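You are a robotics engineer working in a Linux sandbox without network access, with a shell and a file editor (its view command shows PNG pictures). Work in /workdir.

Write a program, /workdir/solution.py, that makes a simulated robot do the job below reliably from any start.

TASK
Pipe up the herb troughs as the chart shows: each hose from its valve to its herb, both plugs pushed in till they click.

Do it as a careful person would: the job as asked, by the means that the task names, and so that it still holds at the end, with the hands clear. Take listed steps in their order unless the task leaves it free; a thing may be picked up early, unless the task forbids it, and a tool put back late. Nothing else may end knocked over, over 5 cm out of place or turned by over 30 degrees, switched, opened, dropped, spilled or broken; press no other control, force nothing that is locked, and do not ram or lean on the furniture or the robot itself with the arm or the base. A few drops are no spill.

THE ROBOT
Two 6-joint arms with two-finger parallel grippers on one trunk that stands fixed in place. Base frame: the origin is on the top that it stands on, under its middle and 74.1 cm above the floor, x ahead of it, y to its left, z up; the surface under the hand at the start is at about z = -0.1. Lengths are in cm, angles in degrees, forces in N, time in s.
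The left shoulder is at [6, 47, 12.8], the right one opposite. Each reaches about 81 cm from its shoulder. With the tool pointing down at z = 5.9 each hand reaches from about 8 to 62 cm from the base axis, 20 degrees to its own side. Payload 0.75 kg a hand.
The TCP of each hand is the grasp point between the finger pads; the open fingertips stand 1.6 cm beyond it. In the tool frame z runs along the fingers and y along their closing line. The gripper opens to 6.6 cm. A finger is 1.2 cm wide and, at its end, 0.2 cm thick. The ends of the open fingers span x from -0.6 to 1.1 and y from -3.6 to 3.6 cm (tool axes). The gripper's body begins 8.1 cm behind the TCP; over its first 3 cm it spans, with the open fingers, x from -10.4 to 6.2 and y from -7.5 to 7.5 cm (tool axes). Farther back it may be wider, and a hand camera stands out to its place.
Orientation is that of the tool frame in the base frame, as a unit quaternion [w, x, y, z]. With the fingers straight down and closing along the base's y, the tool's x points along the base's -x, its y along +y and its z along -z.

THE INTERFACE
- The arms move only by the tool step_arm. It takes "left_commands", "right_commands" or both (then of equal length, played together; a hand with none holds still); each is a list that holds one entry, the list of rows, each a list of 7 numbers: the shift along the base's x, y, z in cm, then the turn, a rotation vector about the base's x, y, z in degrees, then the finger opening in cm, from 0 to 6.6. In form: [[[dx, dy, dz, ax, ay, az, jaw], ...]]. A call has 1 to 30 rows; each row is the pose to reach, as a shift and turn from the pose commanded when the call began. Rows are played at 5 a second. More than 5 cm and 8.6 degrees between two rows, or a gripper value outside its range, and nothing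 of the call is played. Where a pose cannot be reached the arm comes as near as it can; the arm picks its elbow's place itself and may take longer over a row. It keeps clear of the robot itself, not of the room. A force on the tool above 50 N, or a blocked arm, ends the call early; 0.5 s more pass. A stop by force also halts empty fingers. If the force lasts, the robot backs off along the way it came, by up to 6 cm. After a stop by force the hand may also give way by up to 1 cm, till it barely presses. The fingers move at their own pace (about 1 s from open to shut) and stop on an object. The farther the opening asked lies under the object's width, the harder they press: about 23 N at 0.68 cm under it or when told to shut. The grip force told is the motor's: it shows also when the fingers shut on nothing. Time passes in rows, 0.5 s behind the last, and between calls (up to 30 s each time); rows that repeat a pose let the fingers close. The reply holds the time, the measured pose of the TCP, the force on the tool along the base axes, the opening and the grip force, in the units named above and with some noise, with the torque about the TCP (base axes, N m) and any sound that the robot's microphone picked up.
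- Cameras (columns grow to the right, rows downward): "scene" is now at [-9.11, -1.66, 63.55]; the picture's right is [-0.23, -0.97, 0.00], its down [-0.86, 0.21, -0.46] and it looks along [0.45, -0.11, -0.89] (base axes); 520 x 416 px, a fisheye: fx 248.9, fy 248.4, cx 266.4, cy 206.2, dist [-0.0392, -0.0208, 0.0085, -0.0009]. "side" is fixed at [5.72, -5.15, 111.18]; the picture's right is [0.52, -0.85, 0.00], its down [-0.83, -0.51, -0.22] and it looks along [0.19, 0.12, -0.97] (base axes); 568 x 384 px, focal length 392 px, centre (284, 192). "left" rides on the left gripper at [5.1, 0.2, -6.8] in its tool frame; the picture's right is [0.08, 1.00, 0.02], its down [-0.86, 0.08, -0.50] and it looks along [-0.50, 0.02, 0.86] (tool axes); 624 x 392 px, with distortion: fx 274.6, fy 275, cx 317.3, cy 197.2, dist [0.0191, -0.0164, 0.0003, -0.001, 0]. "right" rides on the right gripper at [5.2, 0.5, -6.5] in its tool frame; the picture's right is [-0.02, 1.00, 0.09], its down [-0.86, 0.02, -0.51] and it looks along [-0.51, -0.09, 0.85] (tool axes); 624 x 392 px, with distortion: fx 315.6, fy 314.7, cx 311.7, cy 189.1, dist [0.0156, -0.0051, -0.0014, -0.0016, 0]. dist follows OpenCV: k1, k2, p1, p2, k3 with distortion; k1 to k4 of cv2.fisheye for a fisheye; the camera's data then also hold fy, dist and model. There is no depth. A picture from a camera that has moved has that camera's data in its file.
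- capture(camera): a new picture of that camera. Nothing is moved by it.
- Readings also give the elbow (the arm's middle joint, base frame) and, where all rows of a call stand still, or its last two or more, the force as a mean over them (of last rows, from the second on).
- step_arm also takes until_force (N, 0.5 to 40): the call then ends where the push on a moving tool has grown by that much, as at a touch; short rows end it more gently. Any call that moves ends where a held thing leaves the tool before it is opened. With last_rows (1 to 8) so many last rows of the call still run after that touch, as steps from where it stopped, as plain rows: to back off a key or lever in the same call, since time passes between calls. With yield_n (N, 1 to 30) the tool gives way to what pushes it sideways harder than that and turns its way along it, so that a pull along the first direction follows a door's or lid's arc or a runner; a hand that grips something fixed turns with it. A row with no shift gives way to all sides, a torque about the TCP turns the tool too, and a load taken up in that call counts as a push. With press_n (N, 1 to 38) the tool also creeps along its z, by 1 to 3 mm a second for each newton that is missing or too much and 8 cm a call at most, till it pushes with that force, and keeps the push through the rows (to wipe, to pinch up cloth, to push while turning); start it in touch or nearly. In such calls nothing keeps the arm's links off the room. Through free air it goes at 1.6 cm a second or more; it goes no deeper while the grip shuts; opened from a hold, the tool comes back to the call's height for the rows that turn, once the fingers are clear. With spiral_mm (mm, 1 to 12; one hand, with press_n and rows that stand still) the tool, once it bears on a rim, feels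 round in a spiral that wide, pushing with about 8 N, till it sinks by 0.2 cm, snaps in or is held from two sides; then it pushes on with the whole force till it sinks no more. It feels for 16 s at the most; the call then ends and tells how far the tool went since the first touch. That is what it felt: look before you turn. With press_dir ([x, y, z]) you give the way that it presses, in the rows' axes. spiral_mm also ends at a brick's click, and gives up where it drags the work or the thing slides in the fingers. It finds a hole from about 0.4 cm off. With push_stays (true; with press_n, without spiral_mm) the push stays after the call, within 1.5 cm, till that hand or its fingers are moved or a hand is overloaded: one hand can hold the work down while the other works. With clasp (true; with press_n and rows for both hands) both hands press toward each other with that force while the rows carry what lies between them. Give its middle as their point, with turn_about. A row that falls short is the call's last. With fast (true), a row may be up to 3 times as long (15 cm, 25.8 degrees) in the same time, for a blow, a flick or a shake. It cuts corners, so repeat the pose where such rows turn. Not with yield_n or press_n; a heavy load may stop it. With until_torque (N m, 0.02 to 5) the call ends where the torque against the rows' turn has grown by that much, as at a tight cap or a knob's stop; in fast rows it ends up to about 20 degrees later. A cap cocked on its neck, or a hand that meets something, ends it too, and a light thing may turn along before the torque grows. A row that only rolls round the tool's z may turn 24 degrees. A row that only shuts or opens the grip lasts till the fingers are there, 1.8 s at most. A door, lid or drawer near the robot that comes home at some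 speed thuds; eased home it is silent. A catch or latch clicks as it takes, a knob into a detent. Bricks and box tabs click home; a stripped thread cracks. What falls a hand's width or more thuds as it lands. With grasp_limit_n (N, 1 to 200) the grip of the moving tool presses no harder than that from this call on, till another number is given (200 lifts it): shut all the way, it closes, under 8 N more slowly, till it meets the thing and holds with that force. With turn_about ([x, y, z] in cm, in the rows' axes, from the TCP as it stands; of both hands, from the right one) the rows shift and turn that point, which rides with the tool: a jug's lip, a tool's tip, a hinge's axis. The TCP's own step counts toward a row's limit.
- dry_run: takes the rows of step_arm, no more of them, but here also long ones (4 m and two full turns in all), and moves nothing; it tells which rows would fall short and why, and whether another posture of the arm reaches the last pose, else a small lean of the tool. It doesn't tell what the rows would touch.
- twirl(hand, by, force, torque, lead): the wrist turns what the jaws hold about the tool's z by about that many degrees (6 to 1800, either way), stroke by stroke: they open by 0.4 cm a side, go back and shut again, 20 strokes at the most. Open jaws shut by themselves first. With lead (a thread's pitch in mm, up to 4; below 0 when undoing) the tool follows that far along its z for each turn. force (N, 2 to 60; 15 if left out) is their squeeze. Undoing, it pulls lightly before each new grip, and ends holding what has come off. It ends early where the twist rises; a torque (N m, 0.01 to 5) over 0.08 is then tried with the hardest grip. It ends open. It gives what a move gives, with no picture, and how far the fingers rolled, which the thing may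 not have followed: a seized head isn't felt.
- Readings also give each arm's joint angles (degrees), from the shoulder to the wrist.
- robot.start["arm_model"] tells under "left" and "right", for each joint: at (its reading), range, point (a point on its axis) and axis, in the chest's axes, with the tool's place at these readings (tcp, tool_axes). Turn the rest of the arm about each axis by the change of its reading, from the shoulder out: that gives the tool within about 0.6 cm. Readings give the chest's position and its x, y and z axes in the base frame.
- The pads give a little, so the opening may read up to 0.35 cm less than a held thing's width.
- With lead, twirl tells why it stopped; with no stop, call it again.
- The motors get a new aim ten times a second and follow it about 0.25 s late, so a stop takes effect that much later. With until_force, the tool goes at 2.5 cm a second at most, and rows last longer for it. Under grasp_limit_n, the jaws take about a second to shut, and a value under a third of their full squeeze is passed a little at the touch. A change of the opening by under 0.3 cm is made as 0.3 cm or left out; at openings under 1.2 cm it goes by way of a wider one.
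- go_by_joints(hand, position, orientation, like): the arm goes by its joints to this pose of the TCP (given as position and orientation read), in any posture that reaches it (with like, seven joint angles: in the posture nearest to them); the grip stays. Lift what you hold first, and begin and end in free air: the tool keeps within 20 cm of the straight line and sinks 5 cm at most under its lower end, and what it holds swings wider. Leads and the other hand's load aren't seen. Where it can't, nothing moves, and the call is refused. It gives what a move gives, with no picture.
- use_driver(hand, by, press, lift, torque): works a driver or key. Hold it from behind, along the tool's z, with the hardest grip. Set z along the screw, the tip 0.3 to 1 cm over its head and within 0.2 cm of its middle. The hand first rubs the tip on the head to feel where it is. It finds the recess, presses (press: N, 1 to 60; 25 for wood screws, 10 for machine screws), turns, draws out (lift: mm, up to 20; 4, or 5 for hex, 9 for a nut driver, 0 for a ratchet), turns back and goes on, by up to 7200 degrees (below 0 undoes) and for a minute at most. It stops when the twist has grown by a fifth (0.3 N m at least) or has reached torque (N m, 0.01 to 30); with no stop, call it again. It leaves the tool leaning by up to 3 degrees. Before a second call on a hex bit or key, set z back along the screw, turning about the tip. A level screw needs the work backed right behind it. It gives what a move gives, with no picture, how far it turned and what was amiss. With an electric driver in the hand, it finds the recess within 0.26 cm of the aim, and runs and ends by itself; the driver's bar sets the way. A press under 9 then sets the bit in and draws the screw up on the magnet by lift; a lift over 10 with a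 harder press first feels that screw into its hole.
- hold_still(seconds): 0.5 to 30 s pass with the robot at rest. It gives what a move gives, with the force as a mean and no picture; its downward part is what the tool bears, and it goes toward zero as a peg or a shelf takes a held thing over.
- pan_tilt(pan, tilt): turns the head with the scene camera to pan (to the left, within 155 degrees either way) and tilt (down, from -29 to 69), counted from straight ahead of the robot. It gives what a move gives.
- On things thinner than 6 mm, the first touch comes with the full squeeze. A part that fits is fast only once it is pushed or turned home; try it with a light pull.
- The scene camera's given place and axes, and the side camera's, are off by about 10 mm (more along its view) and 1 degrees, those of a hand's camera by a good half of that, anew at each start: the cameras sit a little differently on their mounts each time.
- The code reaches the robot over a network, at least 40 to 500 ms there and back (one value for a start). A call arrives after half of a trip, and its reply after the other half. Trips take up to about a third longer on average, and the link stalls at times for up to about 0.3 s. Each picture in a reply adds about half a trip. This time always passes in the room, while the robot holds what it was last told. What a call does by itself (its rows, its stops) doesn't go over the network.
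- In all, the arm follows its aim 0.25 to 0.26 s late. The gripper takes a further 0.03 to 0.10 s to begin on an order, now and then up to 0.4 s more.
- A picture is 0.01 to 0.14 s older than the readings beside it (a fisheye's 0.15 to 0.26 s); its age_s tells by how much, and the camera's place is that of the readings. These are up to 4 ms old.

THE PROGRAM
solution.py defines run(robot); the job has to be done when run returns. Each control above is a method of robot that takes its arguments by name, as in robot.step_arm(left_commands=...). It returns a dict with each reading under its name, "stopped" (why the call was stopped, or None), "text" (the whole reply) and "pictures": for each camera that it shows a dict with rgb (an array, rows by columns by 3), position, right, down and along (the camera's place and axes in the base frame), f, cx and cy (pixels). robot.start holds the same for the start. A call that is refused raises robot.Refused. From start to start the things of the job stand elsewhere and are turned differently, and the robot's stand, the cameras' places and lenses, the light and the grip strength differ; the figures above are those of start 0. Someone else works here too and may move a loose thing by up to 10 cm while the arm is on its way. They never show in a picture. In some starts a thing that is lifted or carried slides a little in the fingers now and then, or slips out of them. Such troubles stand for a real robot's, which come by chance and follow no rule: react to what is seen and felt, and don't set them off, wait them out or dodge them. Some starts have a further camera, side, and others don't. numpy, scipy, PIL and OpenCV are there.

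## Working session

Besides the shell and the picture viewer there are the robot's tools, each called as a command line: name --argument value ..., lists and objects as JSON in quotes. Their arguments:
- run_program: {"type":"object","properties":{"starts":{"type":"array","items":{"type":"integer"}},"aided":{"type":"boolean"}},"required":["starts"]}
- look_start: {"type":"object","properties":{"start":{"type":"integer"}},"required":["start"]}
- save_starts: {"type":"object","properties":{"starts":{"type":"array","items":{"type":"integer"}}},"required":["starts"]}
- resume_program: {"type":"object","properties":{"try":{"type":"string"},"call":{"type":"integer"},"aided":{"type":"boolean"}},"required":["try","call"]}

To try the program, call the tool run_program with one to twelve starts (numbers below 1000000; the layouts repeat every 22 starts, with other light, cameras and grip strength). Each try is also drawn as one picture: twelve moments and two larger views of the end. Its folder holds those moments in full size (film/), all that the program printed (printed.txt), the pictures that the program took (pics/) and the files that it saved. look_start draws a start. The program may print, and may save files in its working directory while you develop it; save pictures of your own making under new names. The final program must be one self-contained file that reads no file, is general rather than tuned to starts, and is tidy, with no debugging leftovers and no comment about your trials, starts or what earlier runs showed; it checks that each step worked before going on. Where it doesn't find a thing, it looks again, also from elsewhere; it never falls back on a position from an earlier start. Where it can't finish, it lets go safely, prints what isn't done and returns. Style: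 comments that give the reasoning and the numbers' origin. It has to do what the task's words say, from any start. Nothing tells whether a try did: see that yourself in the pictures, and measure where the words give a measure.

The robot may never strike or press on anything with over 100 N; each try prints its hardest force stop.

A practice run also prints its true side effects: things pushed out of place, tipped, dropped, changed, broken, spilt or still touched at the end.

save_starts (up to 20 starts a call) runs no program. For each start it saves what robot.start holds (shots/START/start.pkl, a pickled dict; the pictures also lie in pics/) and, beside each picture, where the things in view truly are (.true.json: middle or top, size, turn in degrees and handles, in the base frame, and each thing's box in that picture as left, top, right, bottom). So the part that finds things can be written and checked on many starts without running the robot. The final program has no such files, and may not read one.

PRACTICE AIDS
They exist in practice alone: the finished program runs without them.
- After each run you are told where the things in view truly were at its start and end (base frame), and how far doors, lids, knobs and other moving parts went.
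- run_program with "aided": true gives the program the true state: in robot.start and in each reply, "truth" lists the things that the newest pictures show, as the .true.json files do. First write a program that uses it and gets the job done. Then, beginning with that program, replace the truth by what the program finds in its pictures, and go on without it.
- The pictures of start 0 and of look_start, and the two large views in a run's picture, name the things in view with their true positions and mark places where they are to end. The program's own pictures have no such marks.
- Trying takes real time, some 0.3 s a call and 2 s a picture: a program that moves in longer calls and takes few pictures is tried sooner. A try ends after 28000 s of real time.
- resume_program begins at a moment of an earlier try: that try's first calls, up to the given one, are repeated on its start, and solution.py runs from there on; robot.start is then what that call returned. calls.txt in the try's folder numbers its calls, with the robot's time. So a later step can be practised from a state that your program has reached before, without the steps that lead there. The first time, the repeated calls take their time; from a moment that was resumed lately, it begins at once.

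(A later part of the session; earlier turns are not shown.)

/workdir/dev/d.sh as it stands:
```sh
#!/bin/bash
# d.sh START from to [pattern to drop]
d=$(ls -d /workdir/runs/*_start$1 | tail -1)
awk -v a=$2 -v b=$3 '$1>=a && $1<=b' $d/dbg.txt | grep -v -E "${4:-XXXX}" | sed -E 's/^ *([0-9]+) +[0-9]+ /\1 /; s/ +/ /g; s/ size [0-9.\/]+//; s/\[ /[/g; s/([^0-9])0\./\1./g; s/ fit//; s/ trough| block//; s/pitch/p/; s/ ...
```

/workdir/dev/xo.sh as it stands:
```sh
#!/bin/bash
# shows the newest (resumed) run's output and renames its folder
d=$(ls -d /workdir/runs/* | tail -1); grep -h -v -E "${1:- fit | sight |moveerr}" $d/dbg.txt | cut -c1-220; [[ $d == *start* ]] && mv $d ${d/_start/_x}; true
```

```bash
cd /workdir; dev/xo.sh "Plug ok|moveerr" | tail -70
```

```text
   1     0 CANDS p1 yl(43,-4,-10) rs(44,39,10) bv(32,6,-20) rv(41,24,10) bs(33,17,20) wl(40,-17,30) wv(32,-8,50) ol(31,-30,90) ov(24,-29,90)
   1     0 FETCH the yellow plug at the long trough [42.56 -4.34  0.  ]
   3   205  WAY yellow p2 [0.  0.  1.5 0. ]
   3   205 PICK right yellow [ 42.13  -4.28   0.75 354.12   0.89] 0.00 0 28
  14   219    shut 1.32
  14   219   gripped 1.32 [  0.03   0.     1.17   0.   -28.18]
  17   223  CONNECT the yellow plug at the long trough 7.59 [ 7.46 30.   -2.3   2.  ]
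  27   235       fit p8 long trough ok 1.00/24 z0.8 
  27   235     sight [-2.66 -0.08  1.88]  
  29   238       fit p9 long trough ok 1.00/35 z0.6 
  29   238     sight [-1.92  0.15 -0.1 ]  
  31   239       fit p10 long trough ok 1.00/30 z0.2 
  31   239     sight [-1.31 -0.01 -0.21]  
  33   241       fit p11 long trough ok 0.92/25 z0.3 
  33   241     sight [-0.67  0.02 -0.07]  
  34   243   work_in roll 30
  35   243       fit p12 long trough ok 0.96/25 z0.3 
  35   243     sight [-0.11 -0.   -0.11]  
  35   243     twist 8 d0.0 2.00
  38   251       fit p13 long trough ok 0.96/26 z0.2 
  38   251     sight [ 0.12 -0.05 -0.  ]  
  38   251     twist -22 d0.0 2.00
  41   259       fit p14 long trough ok 0.96/26 z0.4 
  41   259     sight [ 0.23 -0.07  0.01]  
  41   259     twist 22 d0.0 2.00
  44   267       fit p15 long trough ok 0.96/26 z0.5 
  44   267     sight [ 0.28 -0.04  0.02]  
  44   267     twist -22 d0.1 2.00
  47   276       fit p16 long trough ok 0.96/26 z0.4 
  47   276     sight [ 0.27 -0.05  0.03]  
  47   276     twist 22 d0.2 2.50
  50   284       fit p17 long trough ok 0.96/25 z0.3 
  50   284     sight [ 0.3  -0.04  0.05]  
  50   284     twist -22 d0.2 3.00
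  53   292       fit p18 long trough ok 0.92/26 z0.5 
  53   292     sight [ 0.33 -0.04  0.05]  
  53   292     twist 22 d0.3 3.00
  56   300       fit p19 long trough ok 1.00/25 z0.3 
  56   300     sight [ 0.37 -0.05  0.04]  
  56   300     twist -22 d0.3 3.00
  59   308       fit p20 long trough ok 1.00/24 z0.1 
  59   308     sight [ 0.43 -0.04  0.04]  
  59   308     twist 22 d0.4 3.00
  62   316       fit p21 long trough ok 1.00/24 z0.3 
  62   316     sight [ 0.53 -0.02  0.04]  
  62   316     twist -22 d0.4 3.00
  65   325       fit p22 long trough ok 0.96/24 z0.5 
  65   325     sight [ 0.57 -0.01  0.05]  
  65   325     twist 22 d0.3 3.00
  66   332    heard snap
  68   333       fit p23 long trough ok 0.96/23 z0.5 
  68   333     sight [ 0.67 -0.01  0.05]  
  68   333   work_in -> True
  71   338 END cpu 12.06 pics 23
```

```bash
cd /workdir; cp -r parts dev/parts_059; grep -v -E " fit | sight |moveerr|twist|shut|gripped|WAY|CANDS|PICK" runs/058_start158/dbg.txt | cut -c1-150 | awk '{$1=$1};1' | head -130
```

```text
19 27 SURVEY left short trough
25 36 SURVEY left valve block
31 44 SURVEY right long trough
39 57 SURVEY right valve block
45 65 ENDS [('r', 'v', 7.62), ('y', 'v', 3.81), ('b', 'v', 0.0), ('w', 'v', -3.81), ('o', 'v', -7.62), ('r', 's', -4.28), ('y', 'l', 7.59), ('b',
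48 70 FETCH the orange plug at the long trough [ 38.82 -39.5 -0.02]
65 108 CONNECT the orange plug at the long trough -7.59 [ 0.11 -10. -4. 3. ]
77 122 work_in roll -10
115 230 work_in -> False
115 230 PRINT the orange plug at the long trough: the socket cannot be reached with this grip
115 230 LAY DOWN
121 239 FETCH the orange plug at the long trough [ 42.25 -36.94 0.07]
142 277 CONNECT the orange plug at the long trough -7.59 [ 0.27 -10. -4. 3. ]
156 292 work_in roll -10
289 660 CHECK draw_box the orange plug at the long trough [ -3. -0.14 -12.44]
291 662 CHECK drawn [ -3. -0.13 -12.51]
293 664 work_in -> False
302 674 work_in roll 0
382 920 CHECK draw_box the orange plug at the long trough [ -4.35 -0.16 -23.73]
384 923 CHECK drawn [ -3.97 -0.01 -22.58]
389 936 work_in -> False
389 936 PRINT the orange plug at the long trough: the plug has slid in the fingers
389 936 LAY DOWN
395 945 FETCH the orange plug at the long trough [ 47.99 -38.64 0.13]
400 967 PRINT the orange plug at the long trough: the right arm fell short of a pose
403 971 FETCH the white plug at the long trough [ 37.35 -20.36 0.14]
420 995 CONNECT the white plug at the long trough 0.00 [ 0. 0. -4. 3.]
435 1011 work_in roll 0
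446 1047 heard snap
447 1047 CHECK draw_box the white plug at the long trough [ -4.22 -0.09 -23.7 ]
471 1068 CHECK drawn [ -2.61 0.25 -18.6 ]
471 1068 work_in -> True
477 1078 CONNECT the white plug at the long trough 0.00 CHECK reseat
479 1096 DEPTH the white plug at the long trough 0.87
492 1112 work_in roll -10
493 1112 CHECK draw_box the white plug at the long trough [ -2.62 0.11 -19.63]
501 1120 CHECK drawn [ -2.34 0.31 -17.78]
501 1120 work_in -> True
507 1129 CONNECT the white plug at the long trough 0.00 CHECK reseat
509 1140 DEPTH the white plug at the long trough 0.86
519 1152 work_in roll -10
520 1152 CHECK draw_box the white plug at the long trough [ -2.36 0.16 -18.69]
526 1158 CHECK drawn [ -2.34 0.31 -17.33]
526 1158 work_in -> True
532 1167 CONNECT the white plug at the long trough 0.00 CHECK reseat
534 1178 DEPTH the white plug at the long trough 0.86
544 1191 work_in roll -10
545 1191 CHECK draw_box the white plug at the long trough [ -2.3 0.19 -18.28]
551 1196 CHECK drawn [ -2.28 0.33 -17.26]
551 1196 work_in -> True
557 1206 FETCH the white plug at the valve block [ 27.52 -11.2 0.12]
574 1239 CONNECT the white plug at the valve block -3.81 [ 0. 0. -4. 3.]
588 1256 work_in roll 0
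605 1304 heard snap
607 1305 work_in -> True
613 1315 FETCH the yellow plug at the long trough [36.38 -4.48 0.12]
634 1343 CONNECT the yellow plug at the long trough 7.59 [ 0.14 -10. -4. 3. ]
651 1362 work_in roll -10
772 1712 STOPPED stopped in row 22 (right hand): the arm was blocked (hand on something outside); the commanded pose is now the measured one
772 1712 PRINT the yellow plug at the long trough: the right arm stopped in row 22 (right hand): the arm was blocked (hand on something outside); th
772 1712 work_in -> Stuck
775 1717 PRINT the yellow plug at the long trough: the plug is stuck short of the click
778 1721 CONNECT the yellow plug at the long trough 7.59 CHECK reseat
780 1731 CHECK depth the yellow plug at the long trough 0.45
789 1742 work_in roll 10
818 1837 heard snap
819 1837 CHECK draw_box the yellow plug at the long trough [-4.27 -0.08 -4.63]
827 1845 CHECK drawn [-3.32 -0.2 -9.93]
827 1845 work_in -> True
833 1855 CONNECT the yellow plug at the long trough 7.59 CHECK reseat
835 1872 DEPTH the yellow plug at the long trough 0.98
849 1888 work_in roll 0
850 1888 CHECK draw_box the yellow plug at the long trough [-3.21 -0.19 -9.9 ]
858 1896 CHECK drawn [-2.82 -0.11 -9.82]
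858 1896 work_in -> True
864 1906 CONNECT the yellow plug at the long trough 7.59 CHECK reseat
866 1916 DEPTH the yellow plug at the long trough 0.97
876 1929 work_in roll 0
877 1929 CHECK draw_box the yellow plug at the long trough [ -2.89 -0.11 -10.74]
883 1934 CHECK drawn [ -2.7 -0.12 -10.52]
883 1934 work_in -> True
889 1944 CONNECT the yellow plug at the long trough 7.59 CHECK reseat
891 1954 DEPTH the yellow plug at the long trough 0.97
907 1974 work_in roll 0
908 1974 CHECK draw_box the yellow plug at the long trough [ -2.77 -0.13 -11.28]
914 1979 CHECK drawn [ -2.67 -0.08 -10.75]
914 1979 work_in -> True
920 1989 FETCH the yellow plug at the valve block [33.51 6.78 0.11]
926 2005 PULL p358 the yellow plug at the valve block ('right', array([28.75, -5.13, 0.76]), array([ 26. , -10.46, 0.76]))
941 2038 FETCH the yellow plug at the valve block [29.99 1.52 0.11]
957 2063 CONNECT the yellow plug at the valve block 3.81 [ 0.22 10. -4. 3. ]
970 2078 work_in roll 10
987 2126 heard snap
989 2128 work_in -> True
995 2138 FETCH the blue plug at the valve block [37.18 -4.26 0.13]
1014 2165 CONNECT the blue plug at the valve block 0.00 [ 0. 0. -4. 3.]
1026 2177 work_in roll 0
1076 2316 heard snap
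1078 2317 work_in -> True
1084 2328 FETCH the blue plug at the short trough [35.4 11.66 0.13]
1099 2349 CONNECT the blue plug at the short trough 4.28 [ 0. 0. -4. 3.]
1113 2364 work_in roll 0
1130 2412 heard snap
1132 2413 work_in -> True
1138 2423 FETCH the red plug at the valve block [33.02 25.57 0.12]
1153 2444 CONNECT the red plug at the valve block 7.62 [ 0.03 0. -4. 3. ]
1171 2464 work_in roll 0
1206 2566 heard snap
1208 2567 work_in -> True
1214 2578 FETCH the red plug at the short trough [30.16 29.72 0.14]
1231 2603 CONNECT the red plug at the short trough -4.28 [ 0.11 -10. -4. 3. ]
1249 2622 work_in roll -10
1281 2711 heard snap
1283 2712 work_in -> True
1289 2723 FETCH the orange plug at the valve block [ 45.02 -25.2 0.15]
1295 2734 PULL p480 the orange plug at the valve block ('right', array([ 33.32, -29.74, 0.8 ]), array([ 22.89, -33.25, 0.8 ]))
1316 2772 FETCH the orange plug at the valve block [ 34.5 -28.79 0.15]
1334 2794 CONNECT the orange plug at the valve block -7.62 [ 0. 0. -4. 3.]
1351 2812 work_in roll 0
1377 2885 heard snap
1379 2886 work_in -> True
1385 2896 FETCH the orange plug at the long trough [ 40.19 -35.25 0.15]
1400 2916 CONNECT the orange plug at the long trough -7.59 [ 0.04 0. -4. 3. ]
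1412 2929 work_in roll 0
1451 3040 Traceback (most recent call last):
File "solution.py", line 2388, in run
try: test(SPY)
~~~~^^^^^
File "solution.py", line 2356, in test
def test(robot): return _run(robot)
```

View /workdir/runs/058_start158/film.png

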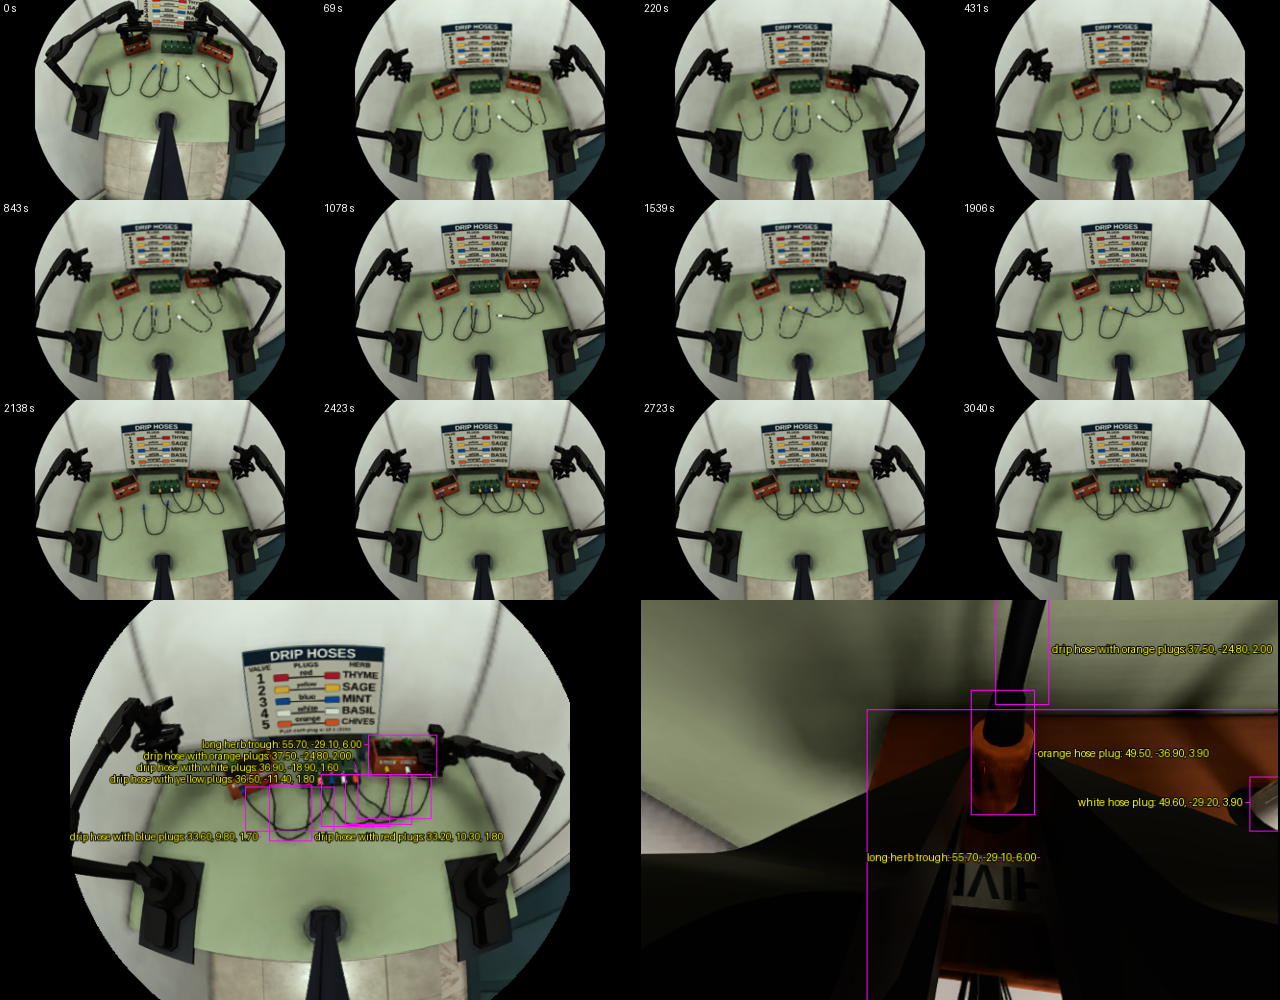

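```bash
cd /workdir; dev/d.sh 158 70 116 "Plug ok" | cut -c1-110; echo; dev/d.sh 158 156 293 " ok " | paste - - | cut -c1-110; echo; dev/d.sh 158 651 775 " ok " | paste - - | cut -c1-110
```

```text
70 p26 long ok 1.00/43 z.7 
70 sight [-3.47 -.26 -.23] 
72 p27 long ok 1.00/46 z.5 
72 sight [-2.27 .15 -.06] 
74 p28 long ok 1.00/46 z.6 
74 sight [-1.26 .03 -.15] 
76 p29 long ok 1.00/40 z.4 
76 sight [-.71 -.02 -.11] 
77 work_in roll -10
78 p30 long ok 1.00/33 z.3 
78 sight [-.06 .12 .03] 
78 twist 8 d.0 2.00
81 p31 long ok 1.00/31 z.4 
81 sight [.14 -.01 -.04] 
81 twist -22 d.0 2.00
84 p32 long ok 1.00/30 z.3 
84 sight [.13 .02 . ] 
84 twist 22 d.0 2.50
87 p33 long ok .94/31 z.6 
87 sight [.1 . -.03] 
87 twist -22 d.0 3.00
90 p34 long ok .79/28 z.3 
90 sight [.4 -.04 -.05] 
90 twist 22 d.0 3.00
92 p35 long ok .82/28 z.4 
92 sight [.47 -.04 -.03] 
92 twist -22 d.0 3.00
95 p36 long ok .76/25 z.2 
95 sight [.52 -.03 -.06] 
95 twist 22 d.0 3.00
98 p37 long ok .76/25 z.2 
98 sight [.55 -.04 -.05] 
98 twist -22 d.0 3.50
101 p38 long ok .72/25 z.9 
101 sight [.61 -.06 -.1 ] 
101 twist 22 d.0 3.50
103 p39 long ok .80/25 z1.7 
103 sight [.51 -.06 -.09] 
103 twist -22 d1.5 3.50
106 p40 long ok .76/25 z.8 
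106 sight [.54 -.07 -.14] 
106 twist 22 d1.5 4.00
108 p41 long ok .75/24 z1.6 
108 sight [.47 -.05 -.14] 
108 twist -22 d3.0 4.00
111 p42 long ok .79/24 z1.6 
111 sight [.34 -.05 -.2 ] 
111 twist 22 d3.4 4.00
113 p43 long ok .85/33 z.8 
113 sight [-.02 -.17 -.89] 
114 p44 long ok .84/32 z.1 
114 sight [-.02 -.17 -.85] 
115 work_in -> False
115 PRINT the orange plug at the long: the socket cannot be reached with this grip
115 LAY DOWN

156 work_in roll -10	157 sight [-.16 .16 .13] 
157 twist 8 d.0 2.00	160 sight [.03 .04 -.04] 
160 twist -8 d.0 2.00	163 sight [-.03 .02 .06] 
163 twist 22 d.0 2.50	166 sight [.04 .02 -.05] 
166 twist -22 d.0 3.00	169 sight [.09 . .01] 
169 twist 22 d.0 3.00	172 sight [.09 .02 -.04] 
172 twist -22 d.0 3.50	175 sight [.06 -. .02] 
175 twist 22 d.0 4.00	178 sight [.09 .03 -.02] 
178 twist -22 d.1 4.30	181 sight [.22 . -.01] 
181 twist 22 d.2 4.30	184 sight [.33 . -.02] 
184 twist -22 d.3 4.30	187 sight [.42 . -.03] 
187 twist 22 d.3 4.30	190 sight [.43 . -.03] 
190 twist -22 d1.5 4.30	193 sight [.41 . -.02] 
193 twist 22 d1.5 4.60	196 sight [.41 -. -.03] 
196 twist -22 d3.0 4.60	199 sight [.4 -. -.04] 
199 twist 22 d3.0 4.90	202 sight [.43 -. -.03] 
202 twist -22 d3.0 5.20	205 sight [.43 -.01 -.03] 
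205 twist 22 d3.5 5.20	208 sight [.42 -.02 -.03] 
208 twist -22 d3.5 5.50	211 sight [.4 -.01 -.03] 
211 twist 22 d3.5 4.50	214 sight [.38 . -.03] 
214 twist -22 d3.5 4.80	217 sight [.45 .01 -.03] 
217 twist 22 d3.5 5.10	220 sight [.45 . -.02] 
220 twist -22 d3.5 5.40	223 sight [.49 .01 -.04] 
223 twist 22 d3.5 5.40	226 sight [.47 -.02 -.03] 
226 twist -22 d3.5 4.40	229 sight [.46 -. -.04] 
229 twist 22 d3.5 4.70	232 sight [.44 -. -.03] 
232 twist -22 d3.5 5.00	235 sight [.47 -. -.02] 
235 twist 22 d3.5 5.30	238 sight [.4 -.01 -.03] 
238 twist -22 d3.5 4.30	241 sight [.39 . -.02] 
241 twist 22 d3.5 4.60	244 sight [.43 .01 -.02] 
244 twist -22 d3.5 4.90	247 sight [.45 . -.03] 
247 twist 22 d3.5 5.20	250 sight [.46 . -.03] 
250 twist -22 d3.5 5.50	253 sight [.43 -.01 -.03] 
253 twist 22 d3.5 4.50	256 sight [.43 . -.02] 
256 twist -22 d3.5 4.80	259 sight [.44 -. -.02] 
259 twist 22 d3.5 5.10	262 sight [.42 -. -.02] 
262 twist -22 d3.5 4.10	265 sight [.43 .01 -.02] 
265 twist 22 d3.5 4.40	268 sight [.44 .01 -.02] 
268 twist -22 d3.5 4.70	271 sight [.47 .01 -.02] 
271 twist 22 d3.5 5.00	274 sight [.44 -.02 -.02] 
274 twist -22 d3.5 4.00	277 sight [.46 -.01 -.02] 
277 twist 22 d3.5 4.50	280 sight [.43 -.02 -.01] 
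280 twist -22 d3.5 4.80	283 sight [.41 -.01 -.02] 
283 twist 22 d3.5 5.10	285 sight [.44 . -.01] 
285 twist -22 d3.5 4.10	287 sight [.45 -. -.02] 
287 twist 22 d3.5 4.40	289 sight [.43 -.01 -.02] 
289 CHECK draw_box the orange plug at the long [-3. -.14 -12.44]	291 sight [-.74 .23 -.4 ] 
291 CHECK drawn [-3. -.13 -12.51] 	292 sight [-.75 .23 -.4 ] 
293 work_in -> False	

651 work_in roll -10	652 sight [-.16 -.12 -.03] 
652 twist 8 d.0 2.00	655 sight [.09 -.05 -.04] 
655 twist -8 d.0 2.00	658 sight [.06 -.04 .02] 
658 twist 22 d.0 2.50	661 sight [.14 -.05 -.01] 
661 twist -22 d.0 2.50	664 sight [.14 -.05 -.01] 
664 twist 22 d.3 3.00	667 sight [.29 -.04 -.03] 
667 twist -22 d.1 3.00	670 sight [.35 -.04 -.03] 
670 twist 22 d.1 3.00	673 sight [.42 -.04 -.02] 
673 twist -22 d.0 3.00	676 sight [.43 -.04 -.03] 
676 twist 22 d.0 3.50	679 sight [.47 -.03 -.02] 
679 twist -22 d.0 3.50	682 sight [.5 -.04 -.03] 
682 twist 22 d.0 4.00	685 sight [.55 -.04 -.02] 
685 twist -22 d.0 4.00	688 sight [.55 -.03 -.02] 
688 twist 22 d.0 4.30	691 sight [.52 -.03 -.02] 
691 twist -22 d.0 4.60	694 sight [.53 -.03 -.03] 
694 twist 22 d1.5 4.60	697 sight [.46 -.03 -.03] 
697 twist -22 d1.5 4.90	700 sight [.5 -.03 -.02] 
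700 twist 22 d3.0 4.90	703 sight [.51 -.03 -.01] 
703 twist -22 d3.0 5.20	706 sight [.5 -.02 -. ] 
706 twist 22 d3.0 5.50	709 sight [.5 -.04 . ] 
709 twist -22 d3.0 5.80	711 sight [.51 -.02 -. ] 
711 twist 22 d3.0 6.10	713 sight [.55 -.02 -.01] 
713 twist -22 d3.5 6.10	715 sight [.56 -.02 . ] 
715 twist 22 d3.5 6.40	717 sight [.6 -.02 -. ] 
717 twist -22 d3.5 6.40	719 sight [.61 -. -.01] 
719 twist 22 d3.5 5.40	721 sight [.6 -.01 -.01] 
721 twist -22 d3.5 5.70	723 sight [.63 .01 -.02] 
723 twist 22 d3.5 6.00	725 sight [.63 .01 -.02] 
725 twist -22 d3.5 5.00	727 sight [.64 . -.03] 
727 twist 22 d3.5 5.30	729 sight [.64 .02 -.03] 
729 twist -22 d3.5 5.60	731 sight [.66 .02 -.04] 
731 twist 22 d3.5 4.60	733 sight [.65 .01 -.03] 
733 twist -22 d3.5 4.90	735 sight [.67 .02 -.05] 
735 twist 22 d3.5 5.20	737 sight [.65 .02 -.05] 
737 twist -22 d3.5 5.50	739 sight [.68 .02 -.05] 
739 twist 22 d3.5 4.50	741 sight [.66 .03 -.04] 
741 twist -22 d3.5 4.80	743 sight [.68 .02 -.06] 
743 twist 22 d3.5 5.10	745 sight [.68 .02 -.04] 
745 twist -22 d3.5 5.40	747 sight [.68 .03 -.06] 
747 twist 22 d3.5 4.40	749 sight [.63 .02 -.05] 
749 twist -22 d3.5 4.70	751 sight [.67 .03 -.06] 
751 twist 22 d3.5 5.00	753 sight [.55 .02 -.06] 
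753 twist -22 d3.5 4.00	755 sight [.6 .01 -.07] 
755 twist 22 d3.5 4.50	757 sight [.51 .01 -.06] 
757 twist -22 d3.5 4.80	759 sight [.61 . -.07] 
759 twist 22 d3.5 5.10	761 sight [.53 .01 -.06] 
761 twist -22 d3.5 5.40	763 sight [.61 . -.07] 
763 twist 22 d3.5 5.70	765 sight [.6 .01 -.06] 
765 twist -22 d3.5 6.00	767 sight [.67 .01 -.08] 
767 twist 22 d3.5 5.00	769 sight [.64 . -.05] 
769 twist -22 d3.5 5.30	771 sight [.67 .02 -.05] 
771 twist 22 d3.5 5.60	772 STOPPED stopped in row 22 (right hand): the arm wased (hand on something outside); 
772 PRINT the yellow plug at the long: the right arm stopped in row 22 (right hand): the arm was blocked (hand
775 PRINT the yellow plug at the long: the plug is stuck short of the click	
```

```bash
cd /workdir; for d in runs/055_start* runs/058_start*; do echo -n "${d#runs/}:$(grep END $d/dbg.txt | grep -v ENDS | awk '{print $1"/"$2}') "; done; echo; cat parts/20_arm.py | sed -n 95,265p; sed -n 1,60p parts/10_base.py
```

```text
055_start132:1060/1947 055_start133:43/71 055_start134:711/1364 055_start142:728/1324 055_start143:685/1240 055_start144:768/1469 055_start146:807/1476 055_start147:930/1910 055_start148:780/1635 055_start150:748/1363 055_start152:900/1752 055_start153:810/1616 058_start155:769/1503 058_start157:799/1708 058_start158:1451/3040 058_start159:750/1392 058_start160:1321/2526 058_start161:769/1350 058_start162:710/1492 058_start163:787/1685 058_start167:765/1505 058_start171:1021/1976 058_start173:947/1757 058_start175:759/1339 
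                self.cov[j] -= np.outer(gain, h @ self.cov[j])


class Arm:
    """Moves one soft arm and keeps its latest readings.

    The fingers are up to 1.5 cm and 6 degrees from where the motors say. That is
    modelled as an error in each joint: a fixed part, and a part that wanders
    with the posture. Both are learnt from what the hand's camera sees.
    """

    ROW_CM, ROW_DEG, ROWS = 4.8, 8.3, 30    # within step_arm's 5 cm, 8.6 deg, 30 rows
    STIFFNESS = np.array([270, 270, 270, 90, 90, 40])   # N cm per degree, with the fingers pinned
    WANDER = np.array([0.2, 0.3, 0.3, 0.6, 0.6, 0.6])   # degrees: a few mm each at the fingers

    def __init__(self, robot, name, belief):
        self.robot, self.name, self.belief = robot, name, belief
        self.side = 1 if name == "left" else -1
        self.chain = Chain(robot.start["arm_model"][name], np.array(robot.start["chest position"]))
        self.shoulder, self.friction = self.chain.points[1], Friction(self.chain)
        self.offsets = belief.add(0, [1.0, 0.7, 0.7, 3.0, 3.0, 3.0])
        self.wander = belief.add(0, self.WANDER)
        self.mount = belief.add(0, 0.6 * CAMERA_ERROR)
        self.way = np.zeros(6)      # the way each joint was last turned
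        self.heard_click, self.table_colour = False, None
        self.q_read = np.array(robot.start[name + "_joint angles"], float)[Chain.JOINTS]
        self.read(robot.start)
        p, rot = self.aim = self.chain.pose(self.q_read)
        place, axes = camera_pose(robot.start["pictures"][name])
        self.camera = ((place - p) @ rot, rot.T @ axes)     # in the tool's frame
        self.jaw = min(self.opening, JAW_OPEN)

    @property
    def q(self):
        return self.q_read + self.belief.x[self.offsets] + self.belief.x[self.wander]

    def pose(self):
        return self.chain.pose(self.q)

    def read(self, reply):
        w, x, y, z = reply[self.name + "_orientation"]
        self.note_pose(np.array(reply[self.name + "_position"]), Rotation.from_quat([x, y, z, w]).as_matrix(),
                       np.array(reply[self.name + "_joint angles"], float)[Chain.JOINTS])
        self.opening = reply[self.name + "_opening"]
        heard = str(reply.get("heard"))     # a plug that is drawn out again pops
        self.heard_click = (self.heard_click or "snap" in heard or "click" in heard) and "pop" not in heard

    def note_pose(self, p, rot, near):
        # The pose is told more finely than the joint angles, so refine them by it.
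        q = self.chain.solve(p, rot, near)
        q = near if q is None else q
        self.belief.fade(self.wander, np.exp(-(0.1 + abs(q - self.q_read).max()) / 60), self.WANDER)
        self.q_read = q

    def look(self):
        picture = self.robot.capture(camera=self.name)["pictures"][self.name]
        # The arm may have crept since its last reply; the camera's place tells.
        place, axes = camera_pose(picture)
        rot = axes @ self.camera[1].T
        self.note_pose(place - rot @ self.camera[0], rot, self.q_read)
        view = View(picture, self.belief, self.mount, self)
        if self.table_colour is None:
            self.table_colour = view.table_colour
        Fingers(self).hide(view)
        return view

    def look_wide(self):
        """A picture with the fingers spread, out of the camera's way."""
        with self.opened(JAW_OPEN):
            return self.look()

    def command(self, poses, rest=2):
        """Commands straight lines through the poses (as the motors count), then rests."""
        rows = between([self.aim, *poses], self.ROW_CM, self.ROW_DEG)
        rows += [(rows or [self.aim])[-1]] * rest
        while rows:
            p0, r0 = self.aim
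            # A row's turn counts from the call's start and must stay under half a turn.
            part = list(itertools.takewhile(lambda row: norm(turn_of(row[1] @ r0.T)) < 150, rows[:self.ROWS]))
            rows = rows[len(part):]
            table = [[*map(float, p - p0), *map(float, turn_of(r @ r0.T)), float(self.jaw)] for p, r in part]
            reply = self.robot.step_arm(**{self.name + "_commands": [table]})
            self.read(reply)
            self.aim = part[-1]
            if reply["stopped"]:
                self.aim = self.chain.pose(self.q_read)
                raise Setback(f"the {self.name} arm {reply['stopped']}")
            if any("out of reach" in key for key in reply):
                # The command now stands where the arm got to; how far beyond is not told.
                self.aim = self.chain.pose(self.q_read + self.friction.lead(self.q_read, self.way))
                raise Setback(f"the {self.name} arm fell short of a pose")

    def anchor(self, pose=None):
        """Sets the commanded pose to a known one, as step_arm only takes changes. The
        arm goes there by its joints, which is safe only high up, and bends its wrist down."""
        p, rot = pose or self.aim
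        x, y, z, w = Rotation.from_matrix(rot).as_quat()
        like = np.insert(self.chain.at, 2, 0.0).tolist()
        self.read(self.robot.go_by_joints(hand=self.name, position=p.tolist(), orientation=[w, x, y, z], like=like))
        self.aim = p, rot

    def give(self, q):
        """The degrees by which each joint gives way to a newton at the fingers, along x, y and z."""
        tcp, _, points, axes = self.chain.links(q)
        return np.cross(axes, tcp - points) / self.STIFFNESS[:, None]

    def move(self, p, rot, via=(), pace=1.0, push=None):
        """Goes to a pose, allowing for the joints' errors and friction.
        push is a force (N) to exert meanwhile. It is None in free air, and only
        such moves tell anything about the friction. Returns the force that holds
        the fingers back, judged by how far the joints stay behind."""
        start = self.q_read
        track = self.chain.follow(self.q, between([self.pose(), *via, (p, rot)], 3.0 * pace, 6.0 * pace))
        if not self.chain.allows(track, 2):
            raise Setback(f"a pose is out of the {self.name} arm's reach")
        track = track - (self.q - start)
        rows = []
        for before, q in zip([start, *track], track):
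            way, self.way = self.way, np.where(abs(q - before) < 0.03, self.way, np.sign(q - before))
            lead = self.friction.lead(q, self.way)
            if push is not None:
                # Just aiming deeper would push away from the shoulder, as the arm is
                # seven times stiffer that way than across; so each joint gets its share.
                lead += self.give(q) @ push
            if pace < 1 and (way != self.way).sum() > bool(rows):
                # Joints that turn back take up their lead first, or the wrist would run ahead.
                rows.append(self.chain.pose(before + lead))
            rows.append(self.chain.pose(q + lead))
        self.command(rows)
        if push is None:
            seen = q + lead - self.q_read
            usable = (self.way * (self.q_read - start) > 0.1) | (self.way * (seen - lead) > 0)
            self.friction.learn(self.q_read, self.way, seen, usable, abs(q - start)[:3].max())
        return np.linalg.lstsq(self.give(q), q - self.q_read, rcond=None)[0]

    def tow(self, poses, step, most, push=None):
        """Goes through the poses in steps, but turns back where a hose holds the fingers
        with over most N: it would drag a box along. A free move reads up to 2 N, seldom
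        more, so a second reading has to agree. Tells whether it got through."""
        steps = [self.pose(), *between([self.pose(), *poses], step, 30)]
        for before, pose in zip(steps, steps[1:]):
            way = unit(pose[0] - before[0]) * [1, 1, 0]
            if all(self.move(*pose, push=push) @ way > most for _ in range(2)):
                self.move(*before, push=GENTLY)
                return False
        return True

    def settle(self, p, rot):
        """Goes to a pose, and corrects till it is within a millimetre."""
        for _ in range(3):
            at, axes = self.pose()
            if norm(at - p) < 0.1 and norm(turn_of(axes @ rot.T)) < 1.5:
                break
            self.move(p, rot, pace=0.3)
            if norm(self.pose()[0] - p) > 0.9:      # a free arm misses by 0.6 cm at most
                raise Setback("something is in the hand's way")

    def set_jaw(self, jaw):
        if jaw != self.jaw:
            self.jaw = jaw
            self.command([], rest=4)

    @contextlib.contextmanager
    def opened(self, jaw):
        """Has the fingers at another opening than the usual one for a while."""
        try:
            yield self.set_jaw(jaw)
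        finally:
            self.set_jaw(JAW)


"""Pipes up the herb troughs as the chart shows.

1. The head's camera finds the chart, the valve block and the troughs. The hands'
   cameras measure the boxes closely and read their labels, which are matched with the chart.
2. Hose by hose, each plug is picked up, carried to its socket, lined up by the
   hand's camera and twisted in under a light push until it is heard to click.
   A plug that lies awkwardly is first pulled clear, or laid down for the other hand.
3. A box that has slid is put back, and a last look measures how deep each plug sits.

The arms are soft and their readings a centimetre off, while a socket allows about
2 mm. So all fine work is steered by pictures that show plug and socket together.
Lengths are in cm, angles in degrees, forces in N.
"""
import collections
import contextlib
import itertools

import cv2
import numpy as np
from scipy import ndimage
from scipy.optimize import linear_sum_assignment
from scipy.spatial.transform import Rotation

# ---------------------------------------------------------------------------
# Dimensions (cm), measured on rectified pictures of the parts. All parts share
# one size factor of a few percent, which is estimated while surveying.
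# ---------------------------------------------------------------------------
BODY_R, BODY_HALF = 0.70, 1.28      # the plug's coloured barrel
SPIGOT_R, TIP = 0.25, 2.275         # TIP: barrel's middle to the spigot's end
SLEEVE_R, SLEEVE_END_R = 0.45, 0.33  # the black sleeve, as long as the spigot
HOSE_R = 0.25
SEATED = 0.9                        # how deep the spigot is when it clicks
SOCKET_Z, LABEL_Z = 4.6, 7.08       # above the table, on all three boxes
HOLE_R, DISC_R = 0.29, 1.015        # a socket's hole; the black disc round it on a trough
LABEL_HALF = (2.78, 0.73)
FACE = 4.62                         # a box's middle to its front face

UP = np.array([0.0, 0.0, 1.0])
SIGNS = np.array([-1.0, 1.0])
TOOL_DOWN = np.diag([-1.0, 1.0, -1.0])
FINGER_END = 1.6                    # fingertips beyond the TCP
JAW_OPEN, JAW = 6.6, 2.4            # JAW: 5 mm beside the barrel; wider jaws scoop up hoses
GENTLY = np.zeros(3)                # the push of a move that may touch something
COLOURS = ("red", "yellow", "blue", "white", "orange")
CAMERA_ERROR = np.array([0.8, 0.8, 1.3, 1.0, 1.0, 1.0])    # cm and degrees, as the robot's data say


class Setback(Exception):
    """A step did not work; the caller makes the hand safe and tries anew."""


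def turn(vector):
    """Rotation matrix of a rotation vector in degrees."""
    return cv2.Rodrigues(np.radians(np.asarray(vector, float)))[0]


def turn_of(matrix):
    return np.degrees(Rotation.from_matrix(matrix).as_rotvec())
```

```bash
cd /workdir; dev/d.sh 158 789 820 " ok " | paste - - | cut -c1-110; echo; dev/d.sh 158 1412 1452 " ok " | paste - - | cut -c1-110; echo; dev/d.sh 158 435 448 " ok " | paste - - | cut -c1-110; cat dev/ins2.py; python3 dev/ins2.py 058 2>&1 | cut -c1-250 | head -30
```

```text
789 shut 1.29	789 gripped 1.29 [.26 . 1.09 . -27.95]
789 work_in roll 10	790 sight [.33 -.03 -.02] 
790 twist 22 d.0 2.00	793 sight [.35 -.04 -.01] 
793 twist -22 d.0 2.50	795 sight [.41 -.03 -.02] 
795 twist 22 d.0 2.50	797 sight [.44 -.04 -. ] 
797 twist -22 d.0 3.00	799 sight [.48 -.03 -.01] 
799 twist 22 d.0 3.00	801 sight [.46 -.01 -.01] 
801 twist -22 d1.5 3.00	803 sight [.48 -.01 -.03] 
803 twist 22 d1.5 3.50	805 sight [.46 -.02 -.01] 
805 twist -22 d1.5 4.00	807 sight [.51 -.01 -.02] 
807 twist 22 d1.5 4.30	809 sight [.54 -.01 -.01] 
809 twist -22 d1.5 4.60	811 sight [.57 . -.02] 
811 twist 22 d3.0 4.60	813 sight [.54 -.02 -.01] 
813 twist -22 d3.0 4.90	815 sight [.65 -. -.02] 
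815 twist 22 d3.0 4.90	817 sight [.75 -.02 . ] 
817 twist -22 d3.0 4.90	818 heard snap
819 sight [.87 -.03 -. ] 	819 CHECK draw_box the yellow plug at the long [-4.27 -.08 -4.63]

1412 work_in roll 0	1413 sight [-.11 .1 .04] 
1413 twist 8 d.0 2.00	1416 sight [.32 .04 .01] 
1416 twist -22 d.0 2.00	1419 sight [.44 .03 -.01] 
1419 twist 22 d.1 2.00	1421 sight [.46 .02 -.01] 
1421 twist -22 d1.5 2.00	1423 sight [.48 .01 -.03] 
1423 twist 22 d1.5 2.50	1426 sight [.52 -.01 -.02] 
1426 twist -22 d1.5 2.50	1428 sight [.57 -.02 -.05] 
1428 twist 22 d1.5 2.50	1431 sight [.55 -.01 -.02] 
1431 twist -22 d3.0 2.50	1433 sight [.57 -.02 -.05] 
1433 twist 22 d3.0 3.00	1436 sight [.53 -.02 -.04] 
1436 twist -22 d3.5 3.00	1439 sight [.57 -.01 -.05] 
1439 twist 22 d3.5 3.50	1442 sight [.55 -.03 -.03] 
1442 twist -22 d3.5 4.00	1445 sight [.58 -.03 -.05] 
1445 twist 22 d3.5 3.00	1448 sight [.53 -.03 -.04] 
1448 twist -22 d3.5 3.50	1451 Traceback (most recent call last):
1451 END cpu 282.14 pics 529	

435 work_in roll 0	436 sight [-.09 -.01 -.12] 
436 twist 8 d.0 2.00	439 sight [.32 -. -.01] 
439 twist -22 d.0 2.00	441 sight [.46 .01 -.01] 
441 twist 22 d.0 2.00	443 sight [.52 .02 -.01] 
443 twist -22 d.0 2.00	445 sight [.69 .02 -.01] 
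445 twist 22 d.0 2.00	446 heard snap
447 sight [.89 .03 -.01] 	447 CHECK draw_box the white plug at the long [-4.22 -.09 -23.7 ]
"""ins2.py RUNNO..: one token per insertion: end:cycles/maxpush/maxdown/boxmove(cm at socket)"""
import sys,re,pickle,glob; sys.path.insert(0,'/workdir/dev')
import numpy as np
for d in [d for r in sys.argv[1:] for d in sorted(glob.glob(f'/workdir/runs/{r}_start*'))]:
    L=pickle.load(open(d+'/log.pkl','rb'))['log']; B={}
    for e in L:
        for t in e.get('o',{}).get('truth',[]) if e['call']=='capture' else []:
            if t['name'] in('long herb trough','short herb trough','valve block'): B.setdefault(t['name'][0],[]).append((e['n'],np.r_[t['centre'][:2],t['yaw']]))
    out={}; cur=None
    for l in open(d+'/dbg.txt'):
        w=l.split()
        if len(w)<3: continue
        if w[2]=='CONNECT': name=w[4][0]+w[8][0]; rs='reseat' in l
        if w[2]=='work_in' and w[3]=='roll': cur=[int(w[0]),0,0,0]
        if w[2]=='twist' and cur and float(w[-1])>0: cur[1]+=1; cur[2]=max(cur[2],float(w[-1])); cur[3]=max(cur[3],float(w[4][1:]) if w[4][0]=='d' else 0)
        if w[2]=='work_in' and w[3]=='->' and cur[1]:
            b=[c for n,c in B.get(name[1],[]) if cur[0]-12<=n<=int(w[0])]; mv=max([np.linalg.norm((c-b[0])/[1,1,8]) for c in b] or [-1])
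            out.setdefault(name[1],[]).append(f"{name[0]}{cur[1]}/{cur[2]:.0f}"+(f"d{cur[3]:.0f}" if cur[3]>1.4 else '')+(f"[{mv:.1f}]" if mv>.19 else '')+('' if w[4]=='True' else '!'))
    n=int(d.split('start')[1]); print(d[14:17],n,f'L{n%22}',' | '.join(k+': '+' '.join(out.get(k,[])) for k in 'lsv'))
058 155 L1 l: w4/2 o8/2 y6/2 | s: b7/2 r11/2 | v: w9/2 b4/2 o8/2 r12/2d2 y12/2
058 157 L3 l: o7/2 w13/2 y8/2 | s: r6/2 b7/2 | v: o6/2 w5/2 y11/3 r16/4d2 b5/2
058 158 L4 l: o13/4d3! o45/6d4! o32/4d4! w5/2 y51/6d4! y14/5d3 | s: b6/2 r11/4 | v: w6/2 y6/2 b17/5 r12/4 o9/2
058 159 L5 l: o5/2 w5/2 y4/2 | s: b5/2 r6/2 | v: o4/2 w5/2 y6/2 b8/2 r6/2
058 160 L6 l: y2/2! y5/2! y5/4! y5/4! y5/4! y5/4! y5/4! y6/4! y5/4! w11/2 o11/3 y5/4! y5/4! y5/4! | s: r8/2 b6/2 | v: y7/2 r6/2 b5/2 w8/2 o8/2
058 161 L7 l: y8/2 w10/2 o8/2 | s: b13/3 r6/2 | v: b6/2 r11/2 y7/2 w13/2 o6/2
058 162 L8 l: w6/2 o8/2 y9/2 | s: b7/2 r6/2 | v: w8/2 o7/2 y8/2 b9/2 r8/2
058 163 L9 l: y7/2 o9/2 w5/2 | s: r7/2 b10/3 | v: y12/2 r13/3d2 o8/2d3 w7/2 b9/2
058 167 L13 l: y8/2 w9/2 o8/2 | s: r12/3 b8/2 | v: r9/2 y13/4 b9/2 w8/2 o9/2
058 171 L17 l: o8/2 y13/3 w8/2 | s: b6/2 r10/2 | v: o8/3d2! b8/2d2 r13/3d2 o27/7d4 y5/2 w7/2
058 173 L19 l: o15/4 y11/3 w14/4 | s: b7/2 r12/3 | v: o1/2! o14/2d2 y12/3 b4/2 w5/2 r10/3
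058 175 L21 l: y10/2 o6/2 w6/2 | s: r6/2d2 b9/2d2 | v: y12/3 o4/2d2 r14/3 w5/2 b4/2
```

```bash
cd /workdir; python3 dev/replay.py 058_start158 30 32 33 34 36 39 41 42 43
```

```text
(no output)
```

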